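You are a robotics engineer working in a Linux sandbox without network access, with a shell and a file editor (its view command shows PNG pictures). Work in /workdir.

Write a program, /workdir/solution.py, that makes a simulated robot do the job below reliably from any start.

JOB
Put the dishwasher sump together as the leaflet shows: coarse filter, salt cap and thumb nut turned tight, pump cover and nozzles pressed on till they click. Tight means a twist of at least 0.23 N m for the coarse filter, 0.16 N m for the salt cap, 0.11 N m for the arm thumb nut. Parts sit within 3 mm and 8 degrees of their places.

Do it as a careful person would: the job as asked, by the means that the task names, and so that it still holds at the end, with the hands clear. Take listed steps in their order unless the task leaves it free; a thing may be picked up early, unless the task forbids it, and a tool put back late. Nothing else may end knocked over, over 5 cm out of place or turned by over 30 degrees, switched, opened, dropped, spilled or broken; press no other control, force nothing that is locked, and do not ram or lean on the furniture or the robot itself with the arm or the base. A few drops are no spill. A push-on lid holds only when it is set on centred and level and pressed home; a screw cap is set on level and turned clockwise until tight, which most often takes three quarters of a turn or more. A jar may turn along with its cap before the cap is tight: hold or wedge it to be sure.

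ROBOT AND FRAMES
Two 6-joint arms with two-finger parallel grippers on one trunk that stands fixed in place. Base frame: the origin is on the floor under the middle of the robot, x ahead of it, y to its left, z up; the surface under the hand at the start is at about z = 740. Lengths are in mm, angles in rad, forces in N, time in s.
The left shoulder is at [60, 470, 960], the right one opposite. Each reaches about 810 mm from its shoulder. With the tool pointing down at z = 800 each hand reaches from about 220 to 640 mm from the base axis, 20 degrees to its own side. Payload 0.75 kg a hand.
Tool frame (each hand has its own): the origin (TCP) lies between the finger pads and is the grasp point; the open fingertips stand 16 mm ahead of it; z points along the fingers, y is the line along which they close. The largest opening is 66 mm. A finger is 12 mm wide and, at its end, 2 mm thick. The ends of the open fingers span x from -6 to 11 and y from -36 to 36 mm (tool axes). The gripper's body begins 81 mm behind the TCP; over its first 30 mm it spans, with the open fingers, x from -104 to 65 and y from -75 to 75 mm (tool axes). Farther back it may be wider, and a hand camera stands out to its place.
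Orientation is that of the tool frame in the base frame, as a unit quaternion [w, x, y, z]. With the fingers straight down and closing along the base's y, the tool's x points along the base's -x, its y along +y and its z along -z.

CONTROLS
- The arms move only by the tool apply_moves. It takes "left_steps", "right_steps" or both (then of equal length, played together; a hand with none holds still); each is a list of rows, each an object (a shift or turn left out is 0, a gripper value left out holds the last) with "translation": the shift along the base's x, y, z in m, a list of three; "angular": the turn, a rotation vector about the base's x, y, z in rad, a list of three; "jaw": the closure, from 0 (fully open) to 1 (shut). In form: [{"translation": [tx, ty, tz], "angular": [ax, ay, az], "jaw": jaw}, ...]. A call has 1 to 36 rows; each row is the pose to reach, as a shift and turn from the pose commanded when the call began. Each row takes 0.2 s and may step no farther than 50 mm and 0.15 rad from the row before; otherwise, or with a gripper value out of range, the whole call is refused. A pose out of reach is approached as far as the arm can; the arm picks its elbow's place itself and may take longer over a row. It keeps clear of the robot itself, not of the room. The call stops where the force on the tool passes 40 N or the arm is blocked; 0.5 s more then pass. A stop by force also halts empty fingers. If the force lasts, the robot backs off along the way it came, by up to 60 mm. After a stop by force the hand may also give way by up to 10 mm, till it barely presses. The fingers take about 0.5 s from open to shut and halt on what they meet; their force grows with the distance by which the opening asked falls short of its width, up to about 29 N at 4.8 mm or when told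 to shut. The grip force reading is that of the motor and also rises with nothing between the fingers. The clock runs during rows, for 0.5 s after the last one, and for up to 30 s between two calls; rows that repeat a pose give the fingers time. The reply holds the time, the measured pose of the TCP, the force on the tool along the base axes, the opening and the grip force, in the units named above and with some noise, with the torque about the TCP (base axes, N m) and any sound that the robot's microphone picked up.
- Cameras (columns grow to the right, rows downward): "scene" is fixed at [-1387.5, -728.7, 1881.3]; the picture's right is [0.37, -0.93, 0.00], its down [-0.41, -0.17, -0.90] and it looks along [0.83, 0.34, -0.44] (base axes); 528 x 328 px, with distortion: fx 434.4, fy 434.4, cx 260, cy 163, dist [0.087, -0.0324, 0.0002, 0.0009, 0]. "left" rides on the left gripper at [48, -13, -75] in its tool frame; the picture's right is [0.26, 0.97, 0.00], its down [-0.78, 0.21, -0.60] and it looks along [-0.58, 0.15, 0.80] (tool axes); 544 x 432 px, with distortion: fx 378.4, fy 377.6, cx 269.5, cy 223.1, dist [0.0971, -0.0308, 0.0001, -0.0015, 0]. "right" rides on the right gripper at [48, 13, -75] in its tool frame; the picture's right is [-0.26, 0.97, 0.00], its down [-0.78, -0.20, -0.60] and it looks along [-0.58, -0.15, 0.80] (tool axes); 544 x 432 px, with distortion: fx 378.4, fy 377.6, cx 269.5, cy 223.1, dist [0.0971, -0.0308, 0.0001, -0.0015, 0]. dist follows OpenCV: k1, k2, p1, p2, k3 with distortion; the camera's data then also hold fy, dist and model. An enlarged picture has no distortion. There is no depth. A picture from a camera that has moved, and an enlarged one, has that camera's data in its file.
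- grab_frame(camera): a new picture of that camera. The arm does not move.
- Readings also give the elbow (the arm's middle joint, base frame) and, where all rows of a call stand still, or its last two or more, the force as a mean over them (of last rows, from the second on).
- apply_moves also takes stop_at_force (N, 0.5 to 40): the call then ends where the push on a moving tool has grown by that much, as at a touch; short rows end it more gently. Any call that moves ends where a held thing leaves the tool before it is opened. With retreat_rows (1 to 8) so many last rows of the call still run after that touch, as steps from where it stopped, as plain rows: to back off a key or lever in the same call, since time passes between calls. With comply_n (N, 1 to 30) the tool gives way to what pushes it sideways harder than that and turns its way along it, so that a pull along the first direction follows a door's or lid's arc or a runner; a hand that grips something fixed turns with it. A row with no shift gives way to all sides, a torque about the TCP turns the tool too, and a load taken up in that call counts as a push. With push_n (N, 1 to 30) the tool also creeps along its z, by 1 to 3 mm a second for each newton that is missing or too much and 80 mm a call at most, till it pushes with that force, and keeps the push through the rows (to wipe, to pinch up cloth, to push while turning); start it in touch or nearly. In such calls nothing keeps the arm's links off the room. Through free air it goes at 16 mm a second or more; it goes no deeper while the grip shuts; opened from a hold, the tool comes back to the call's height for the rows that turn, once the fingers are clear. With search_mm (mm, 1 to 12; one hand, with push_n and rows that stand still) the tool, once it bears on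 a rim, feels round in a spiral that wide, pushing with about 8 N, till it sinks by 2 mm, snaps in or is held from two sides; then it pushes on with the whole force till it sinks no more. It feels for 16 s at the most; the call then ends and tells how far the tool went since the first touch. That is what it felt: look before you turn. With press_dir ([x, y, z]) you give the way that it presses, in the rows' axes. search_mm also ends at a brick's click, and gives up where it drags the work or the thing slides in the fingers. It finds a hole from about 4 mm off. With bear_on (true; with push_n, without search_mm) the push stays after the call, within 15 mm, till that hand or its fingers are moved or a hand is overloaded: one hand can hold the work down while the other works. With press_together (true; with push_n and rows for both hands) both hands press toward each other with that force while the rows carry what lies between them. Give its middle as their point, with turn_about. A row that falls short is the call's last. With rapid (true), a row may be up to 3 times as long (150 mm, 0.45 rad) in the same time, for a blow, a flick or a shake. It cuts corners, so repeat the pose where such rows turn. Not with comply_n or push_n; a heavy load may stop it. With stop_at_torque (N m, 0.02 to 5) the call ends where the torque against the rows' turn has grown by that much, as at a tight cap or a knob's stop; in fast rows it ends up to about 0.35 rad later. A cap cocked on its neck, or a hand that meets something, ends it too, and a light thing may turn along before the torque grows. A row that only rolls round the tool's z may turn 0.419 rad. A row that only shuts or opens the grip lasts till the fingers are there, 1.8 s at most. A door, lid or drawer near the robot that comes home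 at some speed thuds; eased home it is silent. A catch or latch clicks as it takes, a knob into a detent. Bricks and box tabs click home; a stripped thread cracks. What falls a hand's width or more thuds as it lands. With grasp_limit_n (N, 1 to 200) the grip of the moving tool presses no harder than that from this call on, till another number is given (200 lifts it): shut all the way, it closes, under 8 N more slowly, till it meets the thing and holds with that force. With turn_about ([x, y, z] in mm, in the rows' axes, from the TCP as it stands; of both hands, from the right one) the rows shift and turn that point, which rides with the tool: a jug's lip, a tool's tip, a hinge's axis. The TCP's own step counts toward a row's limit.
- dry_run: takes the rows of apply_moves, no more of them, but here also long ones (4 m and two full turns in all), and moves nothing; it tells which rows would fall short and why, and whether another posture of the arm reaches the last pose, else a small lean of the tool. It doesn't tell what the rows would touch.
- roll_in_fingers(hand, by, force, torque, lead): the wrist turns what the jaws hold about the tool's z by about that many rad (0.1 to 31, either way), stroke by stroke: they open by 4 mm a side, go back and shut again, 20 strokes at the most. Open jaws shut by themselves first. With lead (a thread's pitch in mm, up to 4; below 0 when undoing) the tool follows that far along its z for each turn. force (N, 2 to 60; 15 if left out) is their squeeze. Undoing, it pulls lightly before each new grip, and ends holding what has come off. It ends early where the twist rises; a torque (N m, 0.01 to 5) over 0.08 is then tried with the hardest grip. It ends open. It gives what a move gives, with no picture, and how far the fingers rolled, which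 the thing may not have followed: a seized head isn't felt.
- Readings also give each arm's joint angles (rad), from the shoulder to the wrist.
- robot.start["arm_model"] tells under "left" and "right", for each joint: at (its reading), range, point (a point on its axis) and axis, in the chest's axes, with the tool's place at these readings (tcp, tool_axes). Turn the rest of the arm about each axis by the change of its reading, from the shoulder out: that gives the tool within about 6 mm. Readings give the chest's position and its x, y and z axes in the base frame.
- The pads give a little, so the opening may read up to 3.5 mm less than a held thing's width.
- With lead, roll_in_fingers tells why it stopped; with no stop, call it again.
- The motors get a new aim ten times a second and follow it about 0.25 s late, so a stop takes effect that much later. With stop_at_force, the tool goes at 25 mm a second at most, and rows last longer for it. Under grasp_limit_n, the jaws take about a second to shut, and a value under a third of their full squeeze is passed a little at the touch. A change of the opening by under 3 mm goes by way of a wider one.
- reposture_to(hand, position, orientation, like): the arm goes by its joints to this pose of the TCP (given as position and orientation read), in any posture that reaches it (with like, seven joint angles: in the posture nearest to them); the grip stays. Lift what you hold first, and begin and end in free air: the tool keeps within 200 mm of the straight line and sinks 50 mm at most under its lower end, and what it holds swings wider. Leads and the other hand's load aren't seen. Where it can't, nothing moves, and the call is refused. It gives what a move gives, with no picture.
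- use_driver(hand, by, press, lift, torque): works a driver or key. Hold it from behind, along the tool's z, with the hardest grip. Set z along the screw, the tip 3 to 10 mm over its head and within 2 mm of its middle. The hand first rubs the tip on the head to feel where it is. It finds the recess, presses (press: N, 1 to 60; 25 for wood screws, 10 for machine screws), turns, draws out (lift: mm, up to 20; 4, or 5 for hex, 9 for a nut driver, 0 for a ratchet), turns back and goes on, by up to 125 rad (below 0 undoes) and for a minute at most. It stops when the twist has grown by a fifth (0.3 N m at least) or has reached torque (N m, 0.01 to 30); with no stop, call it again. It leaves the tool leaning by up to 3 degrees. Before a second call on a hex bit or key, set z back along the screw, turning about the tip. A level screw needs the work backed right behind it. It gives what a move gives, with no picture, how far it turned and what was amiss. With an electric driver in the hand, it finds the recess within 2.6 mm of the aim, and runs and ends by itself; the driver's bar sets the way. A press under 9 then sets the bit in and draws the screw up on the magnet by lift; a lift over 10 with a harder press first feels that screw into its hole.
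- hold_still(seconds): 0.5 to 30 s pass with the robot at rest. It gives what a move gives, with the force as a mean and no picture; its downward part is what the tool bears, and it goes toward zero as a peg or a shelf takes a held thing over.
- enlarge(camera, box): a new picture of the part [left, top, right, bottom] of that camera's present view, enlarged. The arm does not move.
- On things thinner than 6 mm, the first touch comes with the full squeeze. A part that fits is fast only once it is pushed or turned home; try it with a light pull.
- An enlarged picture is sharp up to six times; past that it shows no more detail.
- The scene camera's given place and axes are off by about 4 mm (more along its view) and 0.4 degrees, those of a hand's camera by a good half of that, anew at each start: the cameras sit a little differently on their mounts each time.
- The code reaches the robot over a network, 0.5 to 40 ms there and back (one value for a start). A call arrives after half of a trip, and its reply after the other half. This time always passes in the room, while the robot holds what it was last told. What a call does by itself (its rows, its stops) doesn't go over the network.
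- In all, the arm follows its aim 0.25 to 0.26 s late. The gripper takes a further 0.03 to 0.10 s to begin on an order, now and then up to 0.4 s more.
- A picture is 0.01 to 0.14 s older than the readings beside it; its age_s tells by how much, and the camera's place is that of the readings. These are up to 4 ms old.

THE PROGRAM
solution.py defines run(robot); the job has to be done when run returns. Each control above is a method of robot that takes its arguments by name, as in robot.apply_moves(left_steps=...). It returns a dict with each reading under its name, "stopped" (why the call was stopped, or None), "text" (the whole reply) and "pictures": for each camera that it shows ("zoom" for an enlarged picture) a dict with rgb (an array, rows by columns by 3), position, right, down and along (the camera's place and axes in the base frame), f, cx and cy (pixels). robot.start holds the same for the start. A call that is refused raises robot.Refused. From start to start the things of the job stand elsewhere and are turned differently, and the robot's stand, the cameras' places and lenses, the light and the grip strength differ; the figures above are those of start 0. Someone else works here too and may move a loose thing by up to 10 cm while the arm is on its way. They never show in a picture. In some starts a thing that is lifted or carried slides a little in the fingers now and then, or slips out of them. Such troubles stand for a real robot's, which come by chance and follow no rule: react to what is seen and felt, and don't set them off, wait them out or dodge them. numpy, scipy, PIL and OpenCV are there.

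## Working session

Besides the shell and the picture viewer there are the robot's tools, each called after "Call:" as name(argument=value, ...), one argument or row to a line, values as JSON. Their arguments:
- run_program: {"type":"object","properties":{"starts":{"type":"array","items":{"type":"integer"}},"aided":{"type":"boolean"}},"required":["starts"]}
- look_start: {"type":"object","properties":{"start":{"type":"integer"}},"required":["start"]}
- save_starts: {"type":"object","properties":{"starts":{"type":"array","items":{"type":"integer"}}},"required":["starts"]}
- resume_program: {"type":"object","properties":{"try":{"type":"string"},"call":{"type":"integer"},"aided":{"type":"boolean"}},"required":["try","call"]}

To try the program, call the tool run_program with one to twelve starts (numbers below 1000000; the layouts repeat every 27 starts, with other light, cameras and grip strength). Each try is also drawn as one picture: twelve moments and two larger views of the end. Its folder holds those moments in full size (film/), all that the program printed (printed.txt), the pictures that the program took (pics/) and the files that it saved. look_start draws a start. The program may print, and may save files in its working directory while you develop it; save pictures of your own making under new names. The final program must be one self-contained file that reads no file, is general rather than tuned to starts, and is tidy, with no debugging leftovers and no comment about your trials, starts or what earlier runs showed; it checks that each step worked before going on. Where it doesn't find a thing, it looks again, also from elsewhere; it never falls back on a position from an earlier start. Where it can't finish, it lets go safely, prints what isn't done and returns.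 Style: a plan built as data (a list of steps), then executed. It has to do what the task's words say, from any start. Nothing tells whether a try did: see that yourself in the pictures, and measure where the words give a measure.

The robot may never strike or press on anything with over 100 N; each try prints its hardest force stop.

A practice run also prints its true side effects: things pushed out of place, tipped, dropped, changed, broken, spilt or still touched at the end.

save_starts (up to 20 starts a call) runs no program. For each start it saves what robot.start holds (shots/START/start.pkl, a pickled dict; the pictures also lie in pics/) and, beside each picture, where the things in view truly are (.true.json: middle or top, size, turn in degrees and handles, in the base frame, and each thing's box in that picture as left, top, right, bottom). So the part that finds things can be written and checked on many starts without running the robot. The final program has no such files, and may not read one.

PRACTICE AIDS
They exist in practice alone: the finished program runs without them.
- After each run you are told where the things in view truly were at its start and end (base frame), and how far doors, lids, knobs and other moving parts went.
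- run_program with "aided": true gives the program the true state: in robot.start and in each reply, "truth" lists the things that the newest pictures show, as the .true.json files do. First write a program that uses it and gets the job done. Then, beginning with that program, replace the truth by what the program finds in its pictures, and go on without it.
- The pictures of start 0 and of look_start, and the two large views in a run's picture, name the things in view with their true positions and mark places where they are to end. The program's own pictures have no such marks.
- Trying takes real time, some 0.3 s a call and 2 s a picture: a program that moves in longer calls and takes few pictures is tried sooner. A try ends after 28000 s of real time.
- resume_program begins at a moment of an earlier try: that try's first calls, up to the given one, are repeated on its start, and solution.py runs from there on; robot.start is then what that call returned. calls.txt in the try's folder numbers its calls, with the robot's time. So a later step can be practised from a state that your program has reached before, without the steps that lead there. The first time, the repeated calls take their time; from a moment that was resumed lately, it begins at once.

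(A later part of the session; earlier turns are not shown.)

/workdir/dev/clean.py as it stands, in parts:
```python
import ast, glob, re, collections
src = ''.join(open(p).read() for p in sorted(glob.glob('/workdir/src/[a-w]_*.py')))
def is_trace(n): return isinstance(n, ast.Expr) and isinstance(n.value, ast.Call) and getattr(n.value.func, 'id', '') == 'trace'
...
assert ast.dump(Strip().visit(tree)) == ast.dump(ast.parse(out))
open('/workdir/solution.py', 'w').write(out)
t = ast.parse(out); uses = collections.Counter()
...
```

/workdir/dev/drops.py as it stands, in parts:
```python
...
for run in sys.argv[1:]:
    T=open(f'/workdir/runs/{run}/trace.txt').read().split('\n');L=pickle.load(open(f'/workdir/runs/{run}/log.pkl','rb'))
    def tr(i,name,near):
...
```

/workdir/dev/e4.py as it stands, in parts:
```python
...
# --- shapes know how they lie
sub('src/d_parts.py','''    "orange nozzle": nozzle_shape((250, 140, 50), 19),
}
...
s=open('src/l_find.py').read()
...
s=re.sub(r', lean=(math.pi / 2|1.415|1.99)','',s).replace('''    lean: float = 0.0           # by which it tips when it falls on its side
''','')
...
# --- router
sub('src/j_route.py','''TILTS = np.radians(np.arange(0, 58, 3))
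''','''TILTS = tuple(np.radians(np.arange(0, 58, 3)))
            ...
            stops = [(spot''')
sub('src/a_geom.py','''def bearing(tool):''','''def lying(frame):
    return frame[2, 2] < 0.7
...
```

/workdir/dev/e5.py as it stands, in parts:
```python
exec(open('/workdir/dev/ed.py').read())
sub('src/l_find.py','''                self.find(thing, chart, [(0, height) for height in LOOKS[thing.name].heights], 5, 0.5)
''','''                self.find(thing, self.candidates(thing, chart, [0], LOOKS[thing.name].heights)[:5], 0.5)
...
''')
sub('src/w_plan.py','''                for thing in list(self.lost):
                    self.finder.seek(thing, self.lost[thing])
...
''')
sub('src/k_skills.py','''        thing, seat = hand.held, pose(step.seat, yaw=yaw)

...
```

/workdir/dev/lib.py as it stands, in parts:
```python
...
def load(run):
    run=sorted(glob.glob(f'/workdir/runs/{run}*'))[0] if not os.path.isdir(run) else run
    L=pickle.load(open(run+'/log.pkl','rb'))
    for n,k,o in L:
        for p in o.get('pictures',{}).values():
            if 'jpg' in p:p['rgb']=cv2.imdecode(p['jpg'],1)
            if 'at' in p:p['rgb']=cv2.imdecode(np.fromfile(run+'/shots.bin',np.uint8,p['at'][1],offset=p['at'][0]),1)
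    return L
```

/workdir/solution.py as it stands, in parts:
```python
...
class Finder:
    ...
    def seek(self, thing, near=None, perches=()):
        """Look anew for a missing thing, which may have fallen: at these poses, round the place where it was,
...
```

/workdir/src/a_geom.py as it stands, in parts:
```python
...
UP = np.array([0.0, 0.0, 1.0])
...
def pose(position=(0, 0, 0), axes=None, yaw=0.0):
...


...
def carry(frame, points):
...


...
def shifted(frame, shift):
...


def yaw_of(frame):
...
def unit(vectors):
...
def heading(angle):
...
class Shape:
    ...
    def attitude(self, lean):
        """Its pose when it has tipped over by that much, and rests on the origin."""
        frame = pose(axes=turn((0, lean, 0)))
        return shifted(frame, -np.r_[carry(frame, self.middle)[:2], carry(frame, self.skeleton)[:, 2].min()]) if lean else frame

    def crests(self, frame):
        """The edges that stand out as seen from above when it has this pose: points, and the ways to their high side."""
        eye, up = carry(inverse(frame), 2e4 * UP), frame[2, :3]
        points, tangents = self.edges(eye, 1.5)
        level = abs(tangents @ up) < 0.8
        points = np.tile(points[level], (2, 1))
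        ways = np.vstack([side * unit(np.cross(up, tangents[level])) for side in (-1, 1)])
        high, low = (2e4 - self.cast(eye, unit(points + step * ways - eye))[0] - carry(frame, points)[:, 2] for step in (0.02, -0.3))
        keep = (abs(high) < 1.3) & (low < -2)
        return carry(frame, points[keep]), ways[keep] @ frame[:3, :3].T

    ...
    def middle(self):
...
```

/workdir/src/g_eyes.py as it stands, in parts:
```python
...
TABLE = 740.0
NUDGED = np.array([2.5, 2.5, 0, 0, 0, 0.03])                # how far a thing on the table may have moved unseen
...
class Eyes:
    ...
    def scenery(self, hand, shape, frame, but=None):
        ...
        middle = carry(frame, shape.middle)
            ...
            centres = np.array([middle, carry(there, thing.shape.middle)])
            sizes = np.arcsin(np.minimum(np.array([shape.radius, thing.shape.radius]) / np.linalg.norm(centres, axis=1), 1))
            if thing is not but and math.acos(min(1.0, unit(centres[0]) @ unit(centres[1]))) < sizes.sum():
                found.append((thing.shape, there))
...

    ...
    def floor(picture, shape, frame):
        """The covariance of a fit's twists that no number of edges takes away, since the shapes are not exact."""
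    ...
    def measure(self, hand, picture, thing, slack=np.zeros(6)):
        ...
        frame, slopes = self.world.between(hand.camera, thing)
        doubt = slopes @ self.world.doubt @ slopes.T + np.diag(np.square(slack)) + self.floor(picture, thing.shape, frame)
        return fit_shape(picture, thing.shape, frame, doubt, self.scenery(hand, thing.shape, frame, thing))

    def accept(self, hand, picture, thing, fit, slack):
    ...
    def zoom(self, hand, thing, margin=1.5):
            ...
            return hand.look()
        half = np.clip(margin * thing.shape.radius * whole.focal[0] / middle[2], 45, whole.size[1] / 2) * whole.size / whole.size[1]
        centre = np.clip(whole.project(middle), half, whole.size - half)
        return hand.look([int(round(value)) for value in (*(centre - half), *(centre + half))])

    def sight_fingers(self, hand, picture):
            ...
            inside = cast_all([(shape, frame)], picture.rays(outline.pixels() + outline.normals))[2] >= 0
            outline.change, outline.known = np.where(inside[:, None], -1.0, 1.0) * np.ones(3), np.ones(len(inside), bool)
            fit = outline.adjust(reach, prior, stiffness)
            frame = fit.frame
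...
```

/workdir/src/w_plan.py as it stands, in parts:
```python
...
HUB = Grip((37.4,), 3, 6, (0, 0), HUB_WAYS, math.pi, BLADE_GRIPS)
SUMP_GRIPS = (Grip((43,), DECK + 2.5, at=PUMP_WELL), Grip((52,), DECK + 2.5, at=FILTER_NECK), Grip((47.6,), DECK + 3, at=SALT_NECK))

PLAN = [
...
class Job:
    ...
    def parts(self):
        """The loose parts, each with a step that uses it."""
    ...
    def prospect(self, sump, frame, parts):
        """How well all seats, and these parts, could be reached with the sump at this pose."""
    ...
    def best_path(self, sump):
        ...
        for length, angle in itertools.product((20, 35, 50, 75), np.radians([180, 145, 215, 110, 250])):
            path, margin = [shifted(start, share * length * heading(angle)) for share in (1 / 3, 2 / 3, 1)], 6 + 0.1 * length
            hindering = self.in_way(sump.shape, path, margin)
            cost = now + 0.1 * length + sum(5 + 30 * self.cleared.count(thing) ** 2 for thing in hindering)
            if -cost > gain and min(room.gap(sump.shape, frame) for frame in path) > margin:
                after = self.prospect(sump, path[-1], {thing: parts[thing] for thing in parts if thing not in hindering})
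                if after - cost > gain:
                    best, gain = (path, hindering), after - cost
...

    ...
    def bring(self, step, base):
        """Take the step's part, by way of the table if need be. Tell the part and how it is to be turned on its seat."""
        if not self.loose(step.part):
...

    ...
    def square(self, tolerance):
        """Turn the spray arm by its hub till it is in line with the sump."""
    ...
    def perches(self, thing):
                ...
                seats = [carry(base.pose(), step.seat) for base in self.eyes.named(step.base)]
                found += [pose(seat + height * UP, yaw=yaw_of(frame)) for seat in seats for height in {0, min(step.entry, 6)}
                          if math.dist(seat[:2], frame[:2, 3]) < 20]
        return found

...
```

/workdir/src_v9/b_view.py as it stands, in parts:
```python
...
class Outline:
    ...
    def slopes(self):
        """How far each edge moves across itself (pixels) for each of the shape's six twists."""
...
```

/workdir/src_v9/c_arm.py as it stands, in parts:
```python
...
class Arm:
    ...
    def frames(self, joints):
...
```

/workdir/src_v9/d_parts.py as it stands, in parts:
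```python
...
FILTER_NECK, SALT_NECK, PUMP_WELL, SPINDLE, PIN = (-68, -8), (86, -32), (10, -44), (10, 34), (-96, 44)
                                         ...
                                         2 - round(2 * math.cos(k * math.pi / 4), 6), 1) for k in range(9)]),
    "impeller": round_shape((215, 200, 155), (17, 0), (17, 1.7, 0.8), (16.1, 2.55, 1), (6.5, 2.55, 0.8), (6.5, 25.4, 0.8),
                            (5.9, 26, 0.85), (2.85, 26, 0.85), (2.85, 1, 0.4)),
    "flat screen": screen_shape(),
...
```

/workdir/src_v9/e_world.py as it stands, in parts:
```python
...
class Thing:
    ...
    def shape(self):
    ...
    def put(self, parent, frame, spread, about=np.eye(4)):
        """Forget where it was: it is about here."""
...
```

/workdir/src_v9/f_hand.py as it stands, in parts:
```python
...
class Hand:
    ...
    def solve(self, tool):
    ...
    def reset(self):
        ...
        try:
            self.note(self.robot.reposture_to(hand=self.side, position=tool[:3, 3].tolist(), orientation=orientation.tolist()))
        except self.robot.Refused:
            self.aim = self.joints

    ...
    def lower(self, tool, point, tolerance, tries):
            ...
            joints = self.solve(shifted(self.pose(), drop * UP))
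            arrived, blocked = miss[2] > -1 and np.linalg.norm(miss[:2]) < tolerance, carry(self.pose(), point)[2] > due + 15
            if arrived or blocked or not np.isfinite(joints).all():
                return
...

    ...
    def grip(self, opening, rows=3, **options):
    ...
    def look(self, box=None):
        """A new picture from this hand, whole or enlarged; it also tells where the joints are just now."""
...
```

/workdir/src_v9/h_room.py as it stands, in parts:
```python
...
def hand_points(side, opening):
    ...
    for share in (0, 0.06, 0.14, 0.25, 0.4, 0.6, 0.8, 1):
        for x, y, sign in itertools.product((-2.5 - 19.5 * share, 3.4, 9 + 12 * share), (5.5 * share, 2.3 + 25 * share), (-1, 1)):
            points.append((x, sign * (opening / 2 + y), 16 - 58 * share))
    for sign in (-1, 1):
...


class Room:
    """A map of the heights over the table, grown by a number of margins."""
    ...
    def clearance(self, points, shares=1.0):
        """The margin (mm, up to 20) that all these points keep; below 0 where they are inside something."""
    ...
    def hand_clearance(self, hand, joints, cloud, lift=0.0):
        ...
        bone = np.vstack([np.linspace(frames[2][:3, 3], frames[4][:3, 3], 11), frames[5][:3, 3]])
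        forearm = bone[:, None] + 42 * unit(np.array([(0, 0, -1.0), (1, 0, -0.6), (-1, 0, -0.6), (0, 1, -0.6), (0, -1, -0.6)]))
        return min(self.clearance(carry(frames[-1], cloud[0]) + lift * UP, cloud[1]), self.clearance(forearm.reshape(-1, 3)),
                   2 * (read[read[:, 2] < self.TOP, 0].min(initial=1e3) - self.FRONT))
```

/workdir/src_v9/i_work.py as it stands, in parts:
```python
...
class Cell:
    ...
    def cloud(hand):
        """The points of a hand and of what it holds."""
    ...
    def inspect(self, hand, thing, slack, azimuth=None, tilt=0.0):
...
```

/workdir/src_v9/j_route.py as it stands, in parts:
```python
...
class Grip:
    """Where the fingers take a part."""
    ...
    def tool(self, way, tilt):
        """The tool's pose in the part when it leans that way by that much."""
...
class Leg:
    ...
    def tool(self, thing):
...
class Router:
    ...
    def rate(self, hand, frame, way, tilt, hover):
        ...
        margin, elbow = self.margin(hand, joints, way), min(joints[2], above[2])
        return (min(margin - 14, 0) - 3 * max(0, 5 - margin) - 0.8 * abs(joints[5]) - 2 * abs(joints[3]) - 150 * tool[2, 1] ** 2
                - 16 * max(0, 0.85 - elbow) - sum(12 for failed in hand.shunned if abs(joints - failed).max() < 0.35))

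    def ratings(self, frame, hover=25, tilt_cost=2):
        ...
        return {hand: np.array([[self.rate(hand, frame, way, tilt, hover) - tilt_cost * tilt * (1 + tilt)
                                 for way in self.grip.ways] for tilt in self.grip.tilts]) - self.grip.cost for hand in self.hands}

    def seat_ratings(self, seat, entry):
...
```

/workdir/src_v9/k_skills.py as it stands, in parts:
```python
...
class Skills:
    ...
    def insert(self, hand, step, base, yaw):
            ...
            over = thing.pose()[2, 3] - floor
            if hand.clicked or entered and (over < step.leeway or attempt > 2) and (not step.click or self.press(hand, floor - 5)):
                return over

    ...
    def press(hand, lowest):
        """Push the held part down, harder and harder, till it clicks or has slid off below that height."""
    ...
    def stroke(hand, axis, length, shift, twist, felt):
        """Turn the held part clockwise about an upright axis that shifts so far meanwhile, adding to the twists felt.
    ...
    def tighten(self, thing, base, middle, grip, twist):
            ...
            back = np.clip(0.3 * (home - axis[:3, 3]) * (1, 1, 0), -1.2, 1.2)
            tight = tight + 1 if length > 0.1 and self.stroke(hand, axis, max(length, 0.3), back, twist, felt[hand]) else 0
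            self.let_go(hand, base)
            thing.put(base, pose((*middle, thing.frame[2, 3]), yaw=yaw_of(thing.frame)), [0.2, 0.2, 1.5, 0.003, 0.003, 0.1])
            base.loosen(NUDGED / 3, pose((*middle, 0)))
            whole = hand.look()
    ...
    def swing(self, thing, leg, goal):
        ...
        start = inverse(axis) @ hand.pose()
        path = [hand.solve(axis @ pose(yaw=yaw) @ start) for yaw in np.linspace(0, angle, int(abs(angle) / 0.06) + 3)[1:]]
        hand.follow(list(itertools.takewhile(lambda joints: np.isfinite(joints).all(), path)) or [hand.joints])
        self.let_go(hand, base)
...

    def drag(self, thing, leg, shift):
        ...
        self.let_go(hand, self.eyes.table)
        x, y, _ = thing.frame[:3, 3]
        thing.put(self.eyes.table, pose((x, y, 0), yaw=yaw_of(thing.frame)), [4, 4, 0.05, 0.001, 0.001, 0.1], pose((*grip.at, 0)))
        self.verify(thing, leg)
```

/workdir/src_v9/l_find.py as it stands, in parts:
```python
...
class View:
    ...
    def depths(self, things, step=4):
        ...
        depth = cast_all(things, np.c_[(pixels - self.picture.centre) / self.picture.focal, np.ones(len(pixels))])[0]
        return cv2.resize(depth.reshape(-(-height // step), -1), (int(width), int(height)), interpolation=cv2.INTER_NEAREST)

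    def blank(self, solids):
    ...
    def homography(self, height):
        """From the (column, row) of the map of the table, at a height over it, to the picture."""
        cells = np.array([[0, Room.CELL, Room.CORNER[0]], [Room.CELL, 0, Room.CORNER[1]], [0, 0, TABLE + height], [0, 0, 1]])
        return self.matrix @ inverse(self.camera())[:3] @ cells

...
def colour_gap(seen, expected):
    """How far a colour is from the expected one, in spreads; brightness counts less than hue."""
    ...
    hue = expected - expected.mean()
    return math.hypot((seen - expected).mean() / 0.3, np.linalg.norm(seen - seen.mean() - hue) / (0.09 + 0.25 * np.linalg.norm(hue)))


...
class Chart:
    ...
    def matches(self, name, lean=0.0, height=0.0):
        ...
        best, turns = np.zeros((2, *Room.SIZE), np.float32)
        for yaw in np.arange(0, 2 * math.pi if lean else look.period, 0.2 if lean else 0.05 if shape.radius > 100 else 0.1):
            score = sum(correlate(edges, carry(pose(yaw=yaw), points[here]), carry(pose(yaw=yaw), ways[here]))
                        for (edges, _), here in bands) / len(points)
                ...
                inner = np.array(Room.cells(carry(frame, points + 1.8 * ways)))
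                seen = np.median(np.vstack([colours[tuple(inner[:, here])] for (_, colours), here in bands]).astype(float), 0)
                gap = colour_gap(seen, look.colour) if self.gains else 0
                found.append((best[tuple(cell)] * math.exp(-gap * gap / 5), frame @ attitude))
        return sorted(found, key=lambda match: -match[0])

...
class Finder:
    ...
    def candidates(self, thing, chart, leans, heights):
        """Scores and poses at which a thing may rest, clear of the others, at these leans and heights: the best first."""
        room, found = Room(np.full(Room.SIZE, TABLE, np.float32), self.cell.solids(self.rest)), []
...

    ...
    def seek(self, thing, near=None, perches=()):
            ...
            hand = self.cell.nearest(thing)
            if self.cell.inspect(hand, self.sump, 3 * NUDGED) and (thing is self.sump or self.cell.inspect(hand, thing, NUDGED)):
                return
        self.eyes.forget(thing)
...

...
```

```bash
cd /workdir; cat > /tmp/e2.py <<'E'
def sub(path, old, new):
    p = '/workdir/src/' + path; s = open(p).read(); assert s.count(old) == 1, (path, old, s.count(old)); open(p, 'w').write(s.replace(old, new))
sub('a_geom.py', '''        return shifted(frame, -np.r_[carry(frame, self.middle)[:2], carry(frame, self.skeleton)[:, 2].min()]) if lean else frame
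''', '''        foot = np.r_[carry(frame, self.middle)[:2], carry(frame, self.skeleton)[:, 2].min()]
        return shifted(frame, -foot) if lean else frame
''')
sub('a_geom.py', 'The edges that stand out as seen from above when it has this pose: points, and the ways to their high side.', 'The edges that stand out from above when it has this pose: points, and the ways to their high side.')
sub('a_geom.py', '''[:, 2] for step in (0.02, -0.3))''', '''[:, 2]
                     for step in (0.02, -0.3))''')
sub('d_parts.py', '''(6.5, 2.55, 0.8), (6.5, 25.4, 0.8),
                            (5.9''', '''(6.5, 2.55, 0.8),
                            (6.5, 25.4, 0.8), (5.9''')
sub('f_hand.py', '''position=tool[:3, 3].tolist(), orientation=''', '''position=tool[:3, 3].tolist(),
                                              orientation=''')
sub('f_hand.py', '''            arrived, blocked = miss[2] > -1 and np.linalg.norm(miss[:2]) < tolerance, carry(self.pose(), point)[2] > due + 15
''', '''            arrived = miss[2] > -1 and np.linalg.norm(miss[:2]) < tolerance
            blocked = carry(self.pose(), point)[2] > due + 15
''')
sub('g_eyes.py', '''            sizes = np.arcsin(np.minimum(np.array([shape.radius, thing.shape.radius]) / np.linalg.norm(centres, axis=1), 1))
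''', '''            radii = np.array([shape.radius, thing.shape.radius])
            sizes = np.arcsin(np.minimum(radii / np.linalg.norm(centres, axis=1), 1))
''')
sub('g_eyes.py', '''        doubt = slopes @ self.world.doubt @ slopes.T + np.diag(np.square(slack)) + self.floor(picture, thing.shape, frame)
''', '''        doubt = slopes @ self.world.doubt @ slopes.T + np.diag(np.square(slack))
        doubt += self.floor(picture, thing.shape, frame)
''')
sub('g_eyes.py', '''        half = np.clip(margin * thing.shape.radius * whole.focal[0] / middle[2], 45, whole.size[1] / 2) * whole.size / whole.size[1]
''', '''        reach = margin * thing.shape.radius * whole.focal[0] / middle[2]
        half = np.clip(reach, 45, whole.size[1] / 2) * whole.size / whole.size[1]
''')
sub('g_eyes.py', '''            outline.change, outline.known = np.where(inside[:, None], -1.0, 1.0) * np.ones(3), np.ones(len(inside), bool)
''', '''            outline.change = np.where(inside[:, None], -1.0, 1.0) * np.ones(3)
            outline.known = np.ones(len(inside), bool)
''')
sub('h_room.py', '''        for x, y, sign in itertools.product((-2.5 - 19.5 * share, 3.4, 9 + 12 * share), (5.5 * share, 2.3 + 25 * share), (-1, 1)):
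''', '''        xs, ys = (-2.5 - 19.5 * share, 3.4, 9 + 12 * share), (5.5 * share, 2.3 + 25 * share)
        for x, y, sign in itertools.product(xs, ys, (-1, 1)):
''')
sub('h_room.py', '''        forearm = bone[:, None] + 42 * unit(np.array([(0, 0, -1.0), (1, 0, -0.6), (-1, 0, -0.6), (0, 1, -0.6), (0, -1, -0.6)]))
        return min(self.clearance(carry(frames[-1], cloud[0]) + lift * UP, cloud[1]), self.clearance(forearm.reshape(-1, 3)),
''', '''        skin = 42 * unit(np.array([(0, 0, -1.0), (1, 0, -0.6), (-1, 0, -0.6), (0, 1, -0.6), (0, -1, -0.6)]))
        return min(self.clearance(carry(frames[-1], cloud[0]) + lift * UP, cloud[1]),
                   self.clearance((bone[:, None] + skin).reshape(-1, 3)),
''')
sub('j_route.py', '''2 * abs(joints[3]) - 150 * tool[2, 1] ** 2
                - 16 * max(0, 0.85 - elbow) - sum(''', '''2 * abs(joints[3])
                - 150 * tool[2, 1] ** 2 - 16 * max(0, 0.85 - elbow)
                - sum(''')
sub('j_route.py', '''- self.grip.cost for hand in self.hands}''', '''- self.grip.cost
                for hand in self.hands}''')
sub('k_skills.py', '''            if hand.clicked or entered and (over < step.leeway or attempt > 2) and (not step.click or self.press(hand, floor - 5)):
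''', '''            down = entered and (over < step.leeway or attempt > 2)
            if hand.clicked or down and (not step.click or self.press(hand, floor - 5)):
''')
sub('k_skills.py', '''            tight = tight + 1 if length > 0.1 and self.stroke(hand, axis, max(length, 0.3), back, twist, felt[hand]) else 0
''', '''            stiff = length > 0.1 and self.stroke(hand, axis, max(length, 0.3), back, twist, felt[hand])
            tight = tight + 1 if stiff else 0
''')
sub('k_skills.py', '''            thing.put(base, pose((*middle, thing.frame[2, 3]), yaw=yaw_of(thing.frame)), [0.2, 0.2, 1.5, 0.003, 0.003, 0.1])
''', '''            upright = pose((*middle, thing.frame[2, 3]), yaw=yaw_of(thing.frame))
            thing.put(base, upright, [0.2, 0.2, 1.5, 0.003, 0.003, 0.1])
''')
sub('k_skills.py', '''        path = [hand.solve(axis @ pose(yaw=yaw) @ start) for yaw in np.linspace(0, angle, int(abs(angle) / 0.06) + 3)[1:]]
''', '''        yaws = np.linspace(0, angle, int(abs(angle) / 0.06) + 3)[1:]
        path = [hand.solve(axis @ pose(yaw=yaw) @ start) for yaw in yaws]
''')
sub('k_skills.py', '''        x, y, _ = thing.frame[:3, 3]
        thing.put(self.eyes.table, pose((x, y, 0), yaw=yaw_of(thing.frame)), [4, 4, 0.05, 0.001, 0.001, 0.1], pose((*grip.at, 0)))
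''', '''        level = pose((*thing.frame[:2, 3], 0), yaw=yaw_of(thing.frame))
        thing.put(self.eyes.table, level, [4, 4, 0.05, 0.001, 0.001, 0.1], pose((*grip.at, 0)))
''')
sub('l_find.py', '''(int(width), int(height)), interpolation=''', '''(int(width), int(height)),
                          interpolation=''')
sub('l_find.py', '''[Room.CELL, 0, Room.CORNER[1]], [0, 0, TABLE''', '''[Room.CELL, 0, Room.CORNER[1]],
                          [0, 0, TABLE''')
sub('l_find.py', '''.mean() / 0.3, np.linalg.norm(seen''', '''.mean() / 0.3,
                      np.linalg.norm(seen''')
sub('l_find.py', '''        for yaw in np.arange(0, 2 * math.pi if lean else look.period, 0.2 if lean else 0.05 if shape.radius > 100 else 0.1):
''', '''        period, step = (2 * math.pi, 0.2) if lean else (look.period, 0.05 if shape.radius > 100 else 0.1)
        for yaw in np.arange(0, period, step):
''')
sub('l_find.py', '''                seen = np.median(np.vstack([colours[tuple(inner[:, here])] for (_, colours), here in bands]).astype(float), 0)
                gap = colour_gap(seen, look.colour) if self.gains else 0
''', '''                seen = np.vstack([colours[tuple(inner[:, here])] for (_, colours), here in bands])
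                gap = colour_gap(np.median(seen.astype(float), 0), look.colour) if self.gains else 0
''')
sub('l_find.py', 'Scores and poses at which a thing may rest, clear of the others, at these leans and heights: the best first.', 'Scores and poses at which a thing may rest, clear of the others, at these leans and heights; best first.')
sub('l_find.py', '''            if self.cell.inspect(hand, self.sump, 3 * NUDGED) and (thing is self.sump or self.cell.inspect(hand, thing, NUDGED)):
''', '''            seen = self.cell.inspect(hand, self.sump, 3 * NUDGED)
            if seen and (thing is self.sump or self.cell.inspect(hand, thing, NUDGED)):
''')
sub('w_plan.py', '''at=FILTER_NECK), Grip((47.6,)''', '''at=FILTER_NECK),
              Grip((47.6,)''')
sub('w_plan.py', '''            path, margin = [shifted(start, share * length * heading(angle)) for share in (1 / 3, 2 / 3, 1)], 6 + 0.1 * length
''', '''            path = [shifted(start, share * length * heading(angle)) for share in (1 / 3, 2 / 3, 1)]
            margin = 6 + 0.1 * length
''')
sub('w_plan.py', '''                after = self.prospect(sump, path[-1], {thing: parts[thing] for thing in parts if thing not in hindering})
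''', '''                staying = {thing: parts[thing] for thing in parts if thing not in hindering}
                after = self.prospect(sump, path[-1], staying)
''')
sub('w_plan.py', "Take the step's part, by way of the table if need be. Tell the part and how it is to be turned on its seat.", "Take the step's part, by way of the table if need be. Tell the part and its yaw on its seat.")
sub('w_plan.py', '''                found += [pose(seat + height * UP, yaw=yaw_of(frame)) for seat in seats for height in {0, min(step.entry, 6)}
                          if math.dist(seat[:2], frame[:2, 3]) < 20]
''', '''                found += [pose(seat + height * UP, yaw=yaw_of(frame)) for seat in seats
                          for height in {0, min(step.entry, 6)} if math.dist(seat[:2], frame[:2, 3]) < 20]
''')
E
python3 /tmp/e2.py && python3 dev/clean.py; sed -n 1,30p dev/dry.py | cut -c1-200; cat /tmp/mock1.txt; cat dev/st.py | head -30
```

```text
unused def run
undefined set()
lines 2352 longest 120 over 125: 0 over 120: 0
exec(open('/workdir/dev/off.py').read().split('def best_pick')[0])
Fake.Refused=type('R',(Exception,),{})
OBS=pickle.load(open('/workdir/dev/obs.pkl','rb'))
def setup(n,dx=0,dy=0):
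    job=Job(Fake(n));from_truth(job.cell,truth(n));f=job.finder
    for t in job.eyes.things:t.frame=shifted(t.frame,np.array([dx,dy,0.]))
    for t in job.eyes.named('seal'):f.stand(f.rest,shifted(t.pose(),-9*UP),1)
    f.obstacles=[(np.array([x+dx,y+dy]),r,h) for x,y,r,h in OBS[n%27]]
    points=np.vstack([carry(frame, shape.skeleton)[:, :2] for shape, frame in job.cell.solids()]);f.field=points.min(0)-(0,15),points.max(0)+15
    f.map_obstacles();return job
def dry(a):
    n,dx,dy=(*map(int,a.split(',')),0,0)[:3]
    out=[];t0=time.process_time()
    def trace_(tag,**k):
        if tag=='prospect':out.append(f"P{k['now']:.0f}+{k['gain']:.0f}{'' if k['shift'] is None else k['shift'][:2].round()}{k['hindering'] or ''}")
        if tag=='route' and (k['leg'].merit<-24 or k['leg'].spots):out.append(f"{k['thing'].name[:3]}{k['leg'].merit:.0f}{'>'*len(k['leg'].spots)}{'*' if k['leg'].grip.cost else ''}")
        if tag=='way':out.append(f"WAY({k['hindering']}{k['merit']:.0f})")
        if tag=='room':out.append(f"ROOM({k['thing'].name[:3]}:{k['other'].name[:3]})")
        if tag=='TROUBLE':out.append('!!'+k['what'][-160:])
    globals()['trace']=trace_
    job=setup(n,dx,dy);S=job.skills;table=job.eyes.table
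    def take(thing,leg):S.thing=thing
    def set_down(hand,spot):S.thing.frame=inverse(table.frame)@spot
    def drag(thing,leg,shift):thing.frame=shifted(thing.frame,shift);out.append(f'drag{leg.merit:.0f}')
    S.take,S.set_down,S.drag=take,set_down,drag
    job.attempt(job.draw_near,tries=3);out.append(f'{time.process_time()-t0:.0f}s');job.fetch();out.append('|')
    for step in PLAN:
        base,=job.eyes.named(step.base)
        try:thing,yaw=job.bring(step,base)
        except Exception as e:out.append('FAIL '+str(e));break
prospect ; step 0; step 1; step 2; step 3; step 4; step 5; step 6; step 7; exec(open('/workdir/dev/lib.py').read())
class Rob:
    class Refused(Exception):pass
class _U(pickle.Unpickler):
    def persistent_load(s,k): return Rob() if k=='robot' else globals()[k]
Lost.__init__=lambda s,t:None
def deg(t): return np.asarray(t)*[1,1,1,57.3,57.3,57.3]
def state(run,n=None):
    fs=sorted(glob.glob(f'/workdir/runs/{run}/state_*.pkl'),key=lambda f:int(f.split('_')[-1][:-4]))
    f=[f for f in fs if n is None or int(f.split('_')[-1][:-4])<=n][-1]
    return _U(open(f,'rb')).load()
def at(job,L,i):
    (cam,d),=L[i][2]['pictures'].items();side=L[i][1]['camera'];hand=[h for h in job.cell.hands if h.side==side][0]
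    p=Picture(d);hand.joints=hand.arm.solve(p.read@inverse(hand.mount));hand.width=[o[side+'_width'] for _,_,o in L[:i+1] if side+'_width' in o][-1]
    return hand,p
def show(job,hand,p,thing,frame=None,scale=1.5):
    fr=job.cell.world.between(hand.camera,thing)[0] if frame is None else frame
    return draw(p,[(thing.shape,fr)],job.eyes.scenery(hand,thing.shape,fr,thing),scale=scale)
```

```bash
cd /workdir; pkill -f dev/mock.py; cat > dev/replay.py <<'E'
import sys, pickle, importlib.util, numpy as np, cv2
run = '/workdir/runs/' + sys.argv[1]
log = pickle.load(open(run + '/log.pkl', 'rb')); f = open(run + '/shots.bin', 'rb')
def flat(x):
    if isinstance(x, dict): return [v for k in sorted(x) for v in flat(x[k])]
    if isinstance(x, (list, tuple)): return [v for y in x for v in flat(y)]
    return [] if isinstance(x, str) else [float(x)]
class Robot:
    class Refused(Exception): pass
    start, n, worst = log[0][2], 0, 0
    def __getattr__(s, name):
        def call(**kw):
            s.n += 1; nm, k0, out = log[s.n]; a, b = flat(kw), flat(k0)
            if nm != name or len(a) != len(b): print('DIFF at', s.n, nm, name); sys.exit()
            if a: s.worst = max(s.worst, np.abs(np.subtract(a, b)).max())
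            out = dict(out); out.pop('truth', None); out['pictures'] = {c: dict(p) for c, p in out['pictures'].items()}
            for p in out['pictures'].values():
                f.seek(p['at'][0]); p['rgb'] = cv2.imdecode(np.frombuffer(f.read(p['at'][1]), np.uint8), -1)
            return out
        return call
spec = importlib.util.spec_from_file_location('solution', '/workdir/solution.py'); m = importlib.util.module_from_spec(spec); sys.modules['solution'] = m; spec.loader.exec_module(m)
r = Robot(); r.start.pop('truth', None); m.run(r); print(sys.argv[1], 'calls', r.n, 'of', len(log) - 1, 'largest difference', r.worst)
E
export OMP_NUM_THREADS=1 OPENBLAS_NUM_THREADS=1 PYTHONDONTWRITEBYTECODE=1; (timeout 560 python3 dev/replay.py 041_start335 2>&1 | tail -5) & (timeout 560 python3 dev/replay.py 041_start371 2>&1 | tail -5); wait
```

```text
The sump is put together.
041_start335 calls 1178 of 1178 largest difference 0
The sump is put together.
041_start371 calls 1185 of 1185 largest difference 0
```

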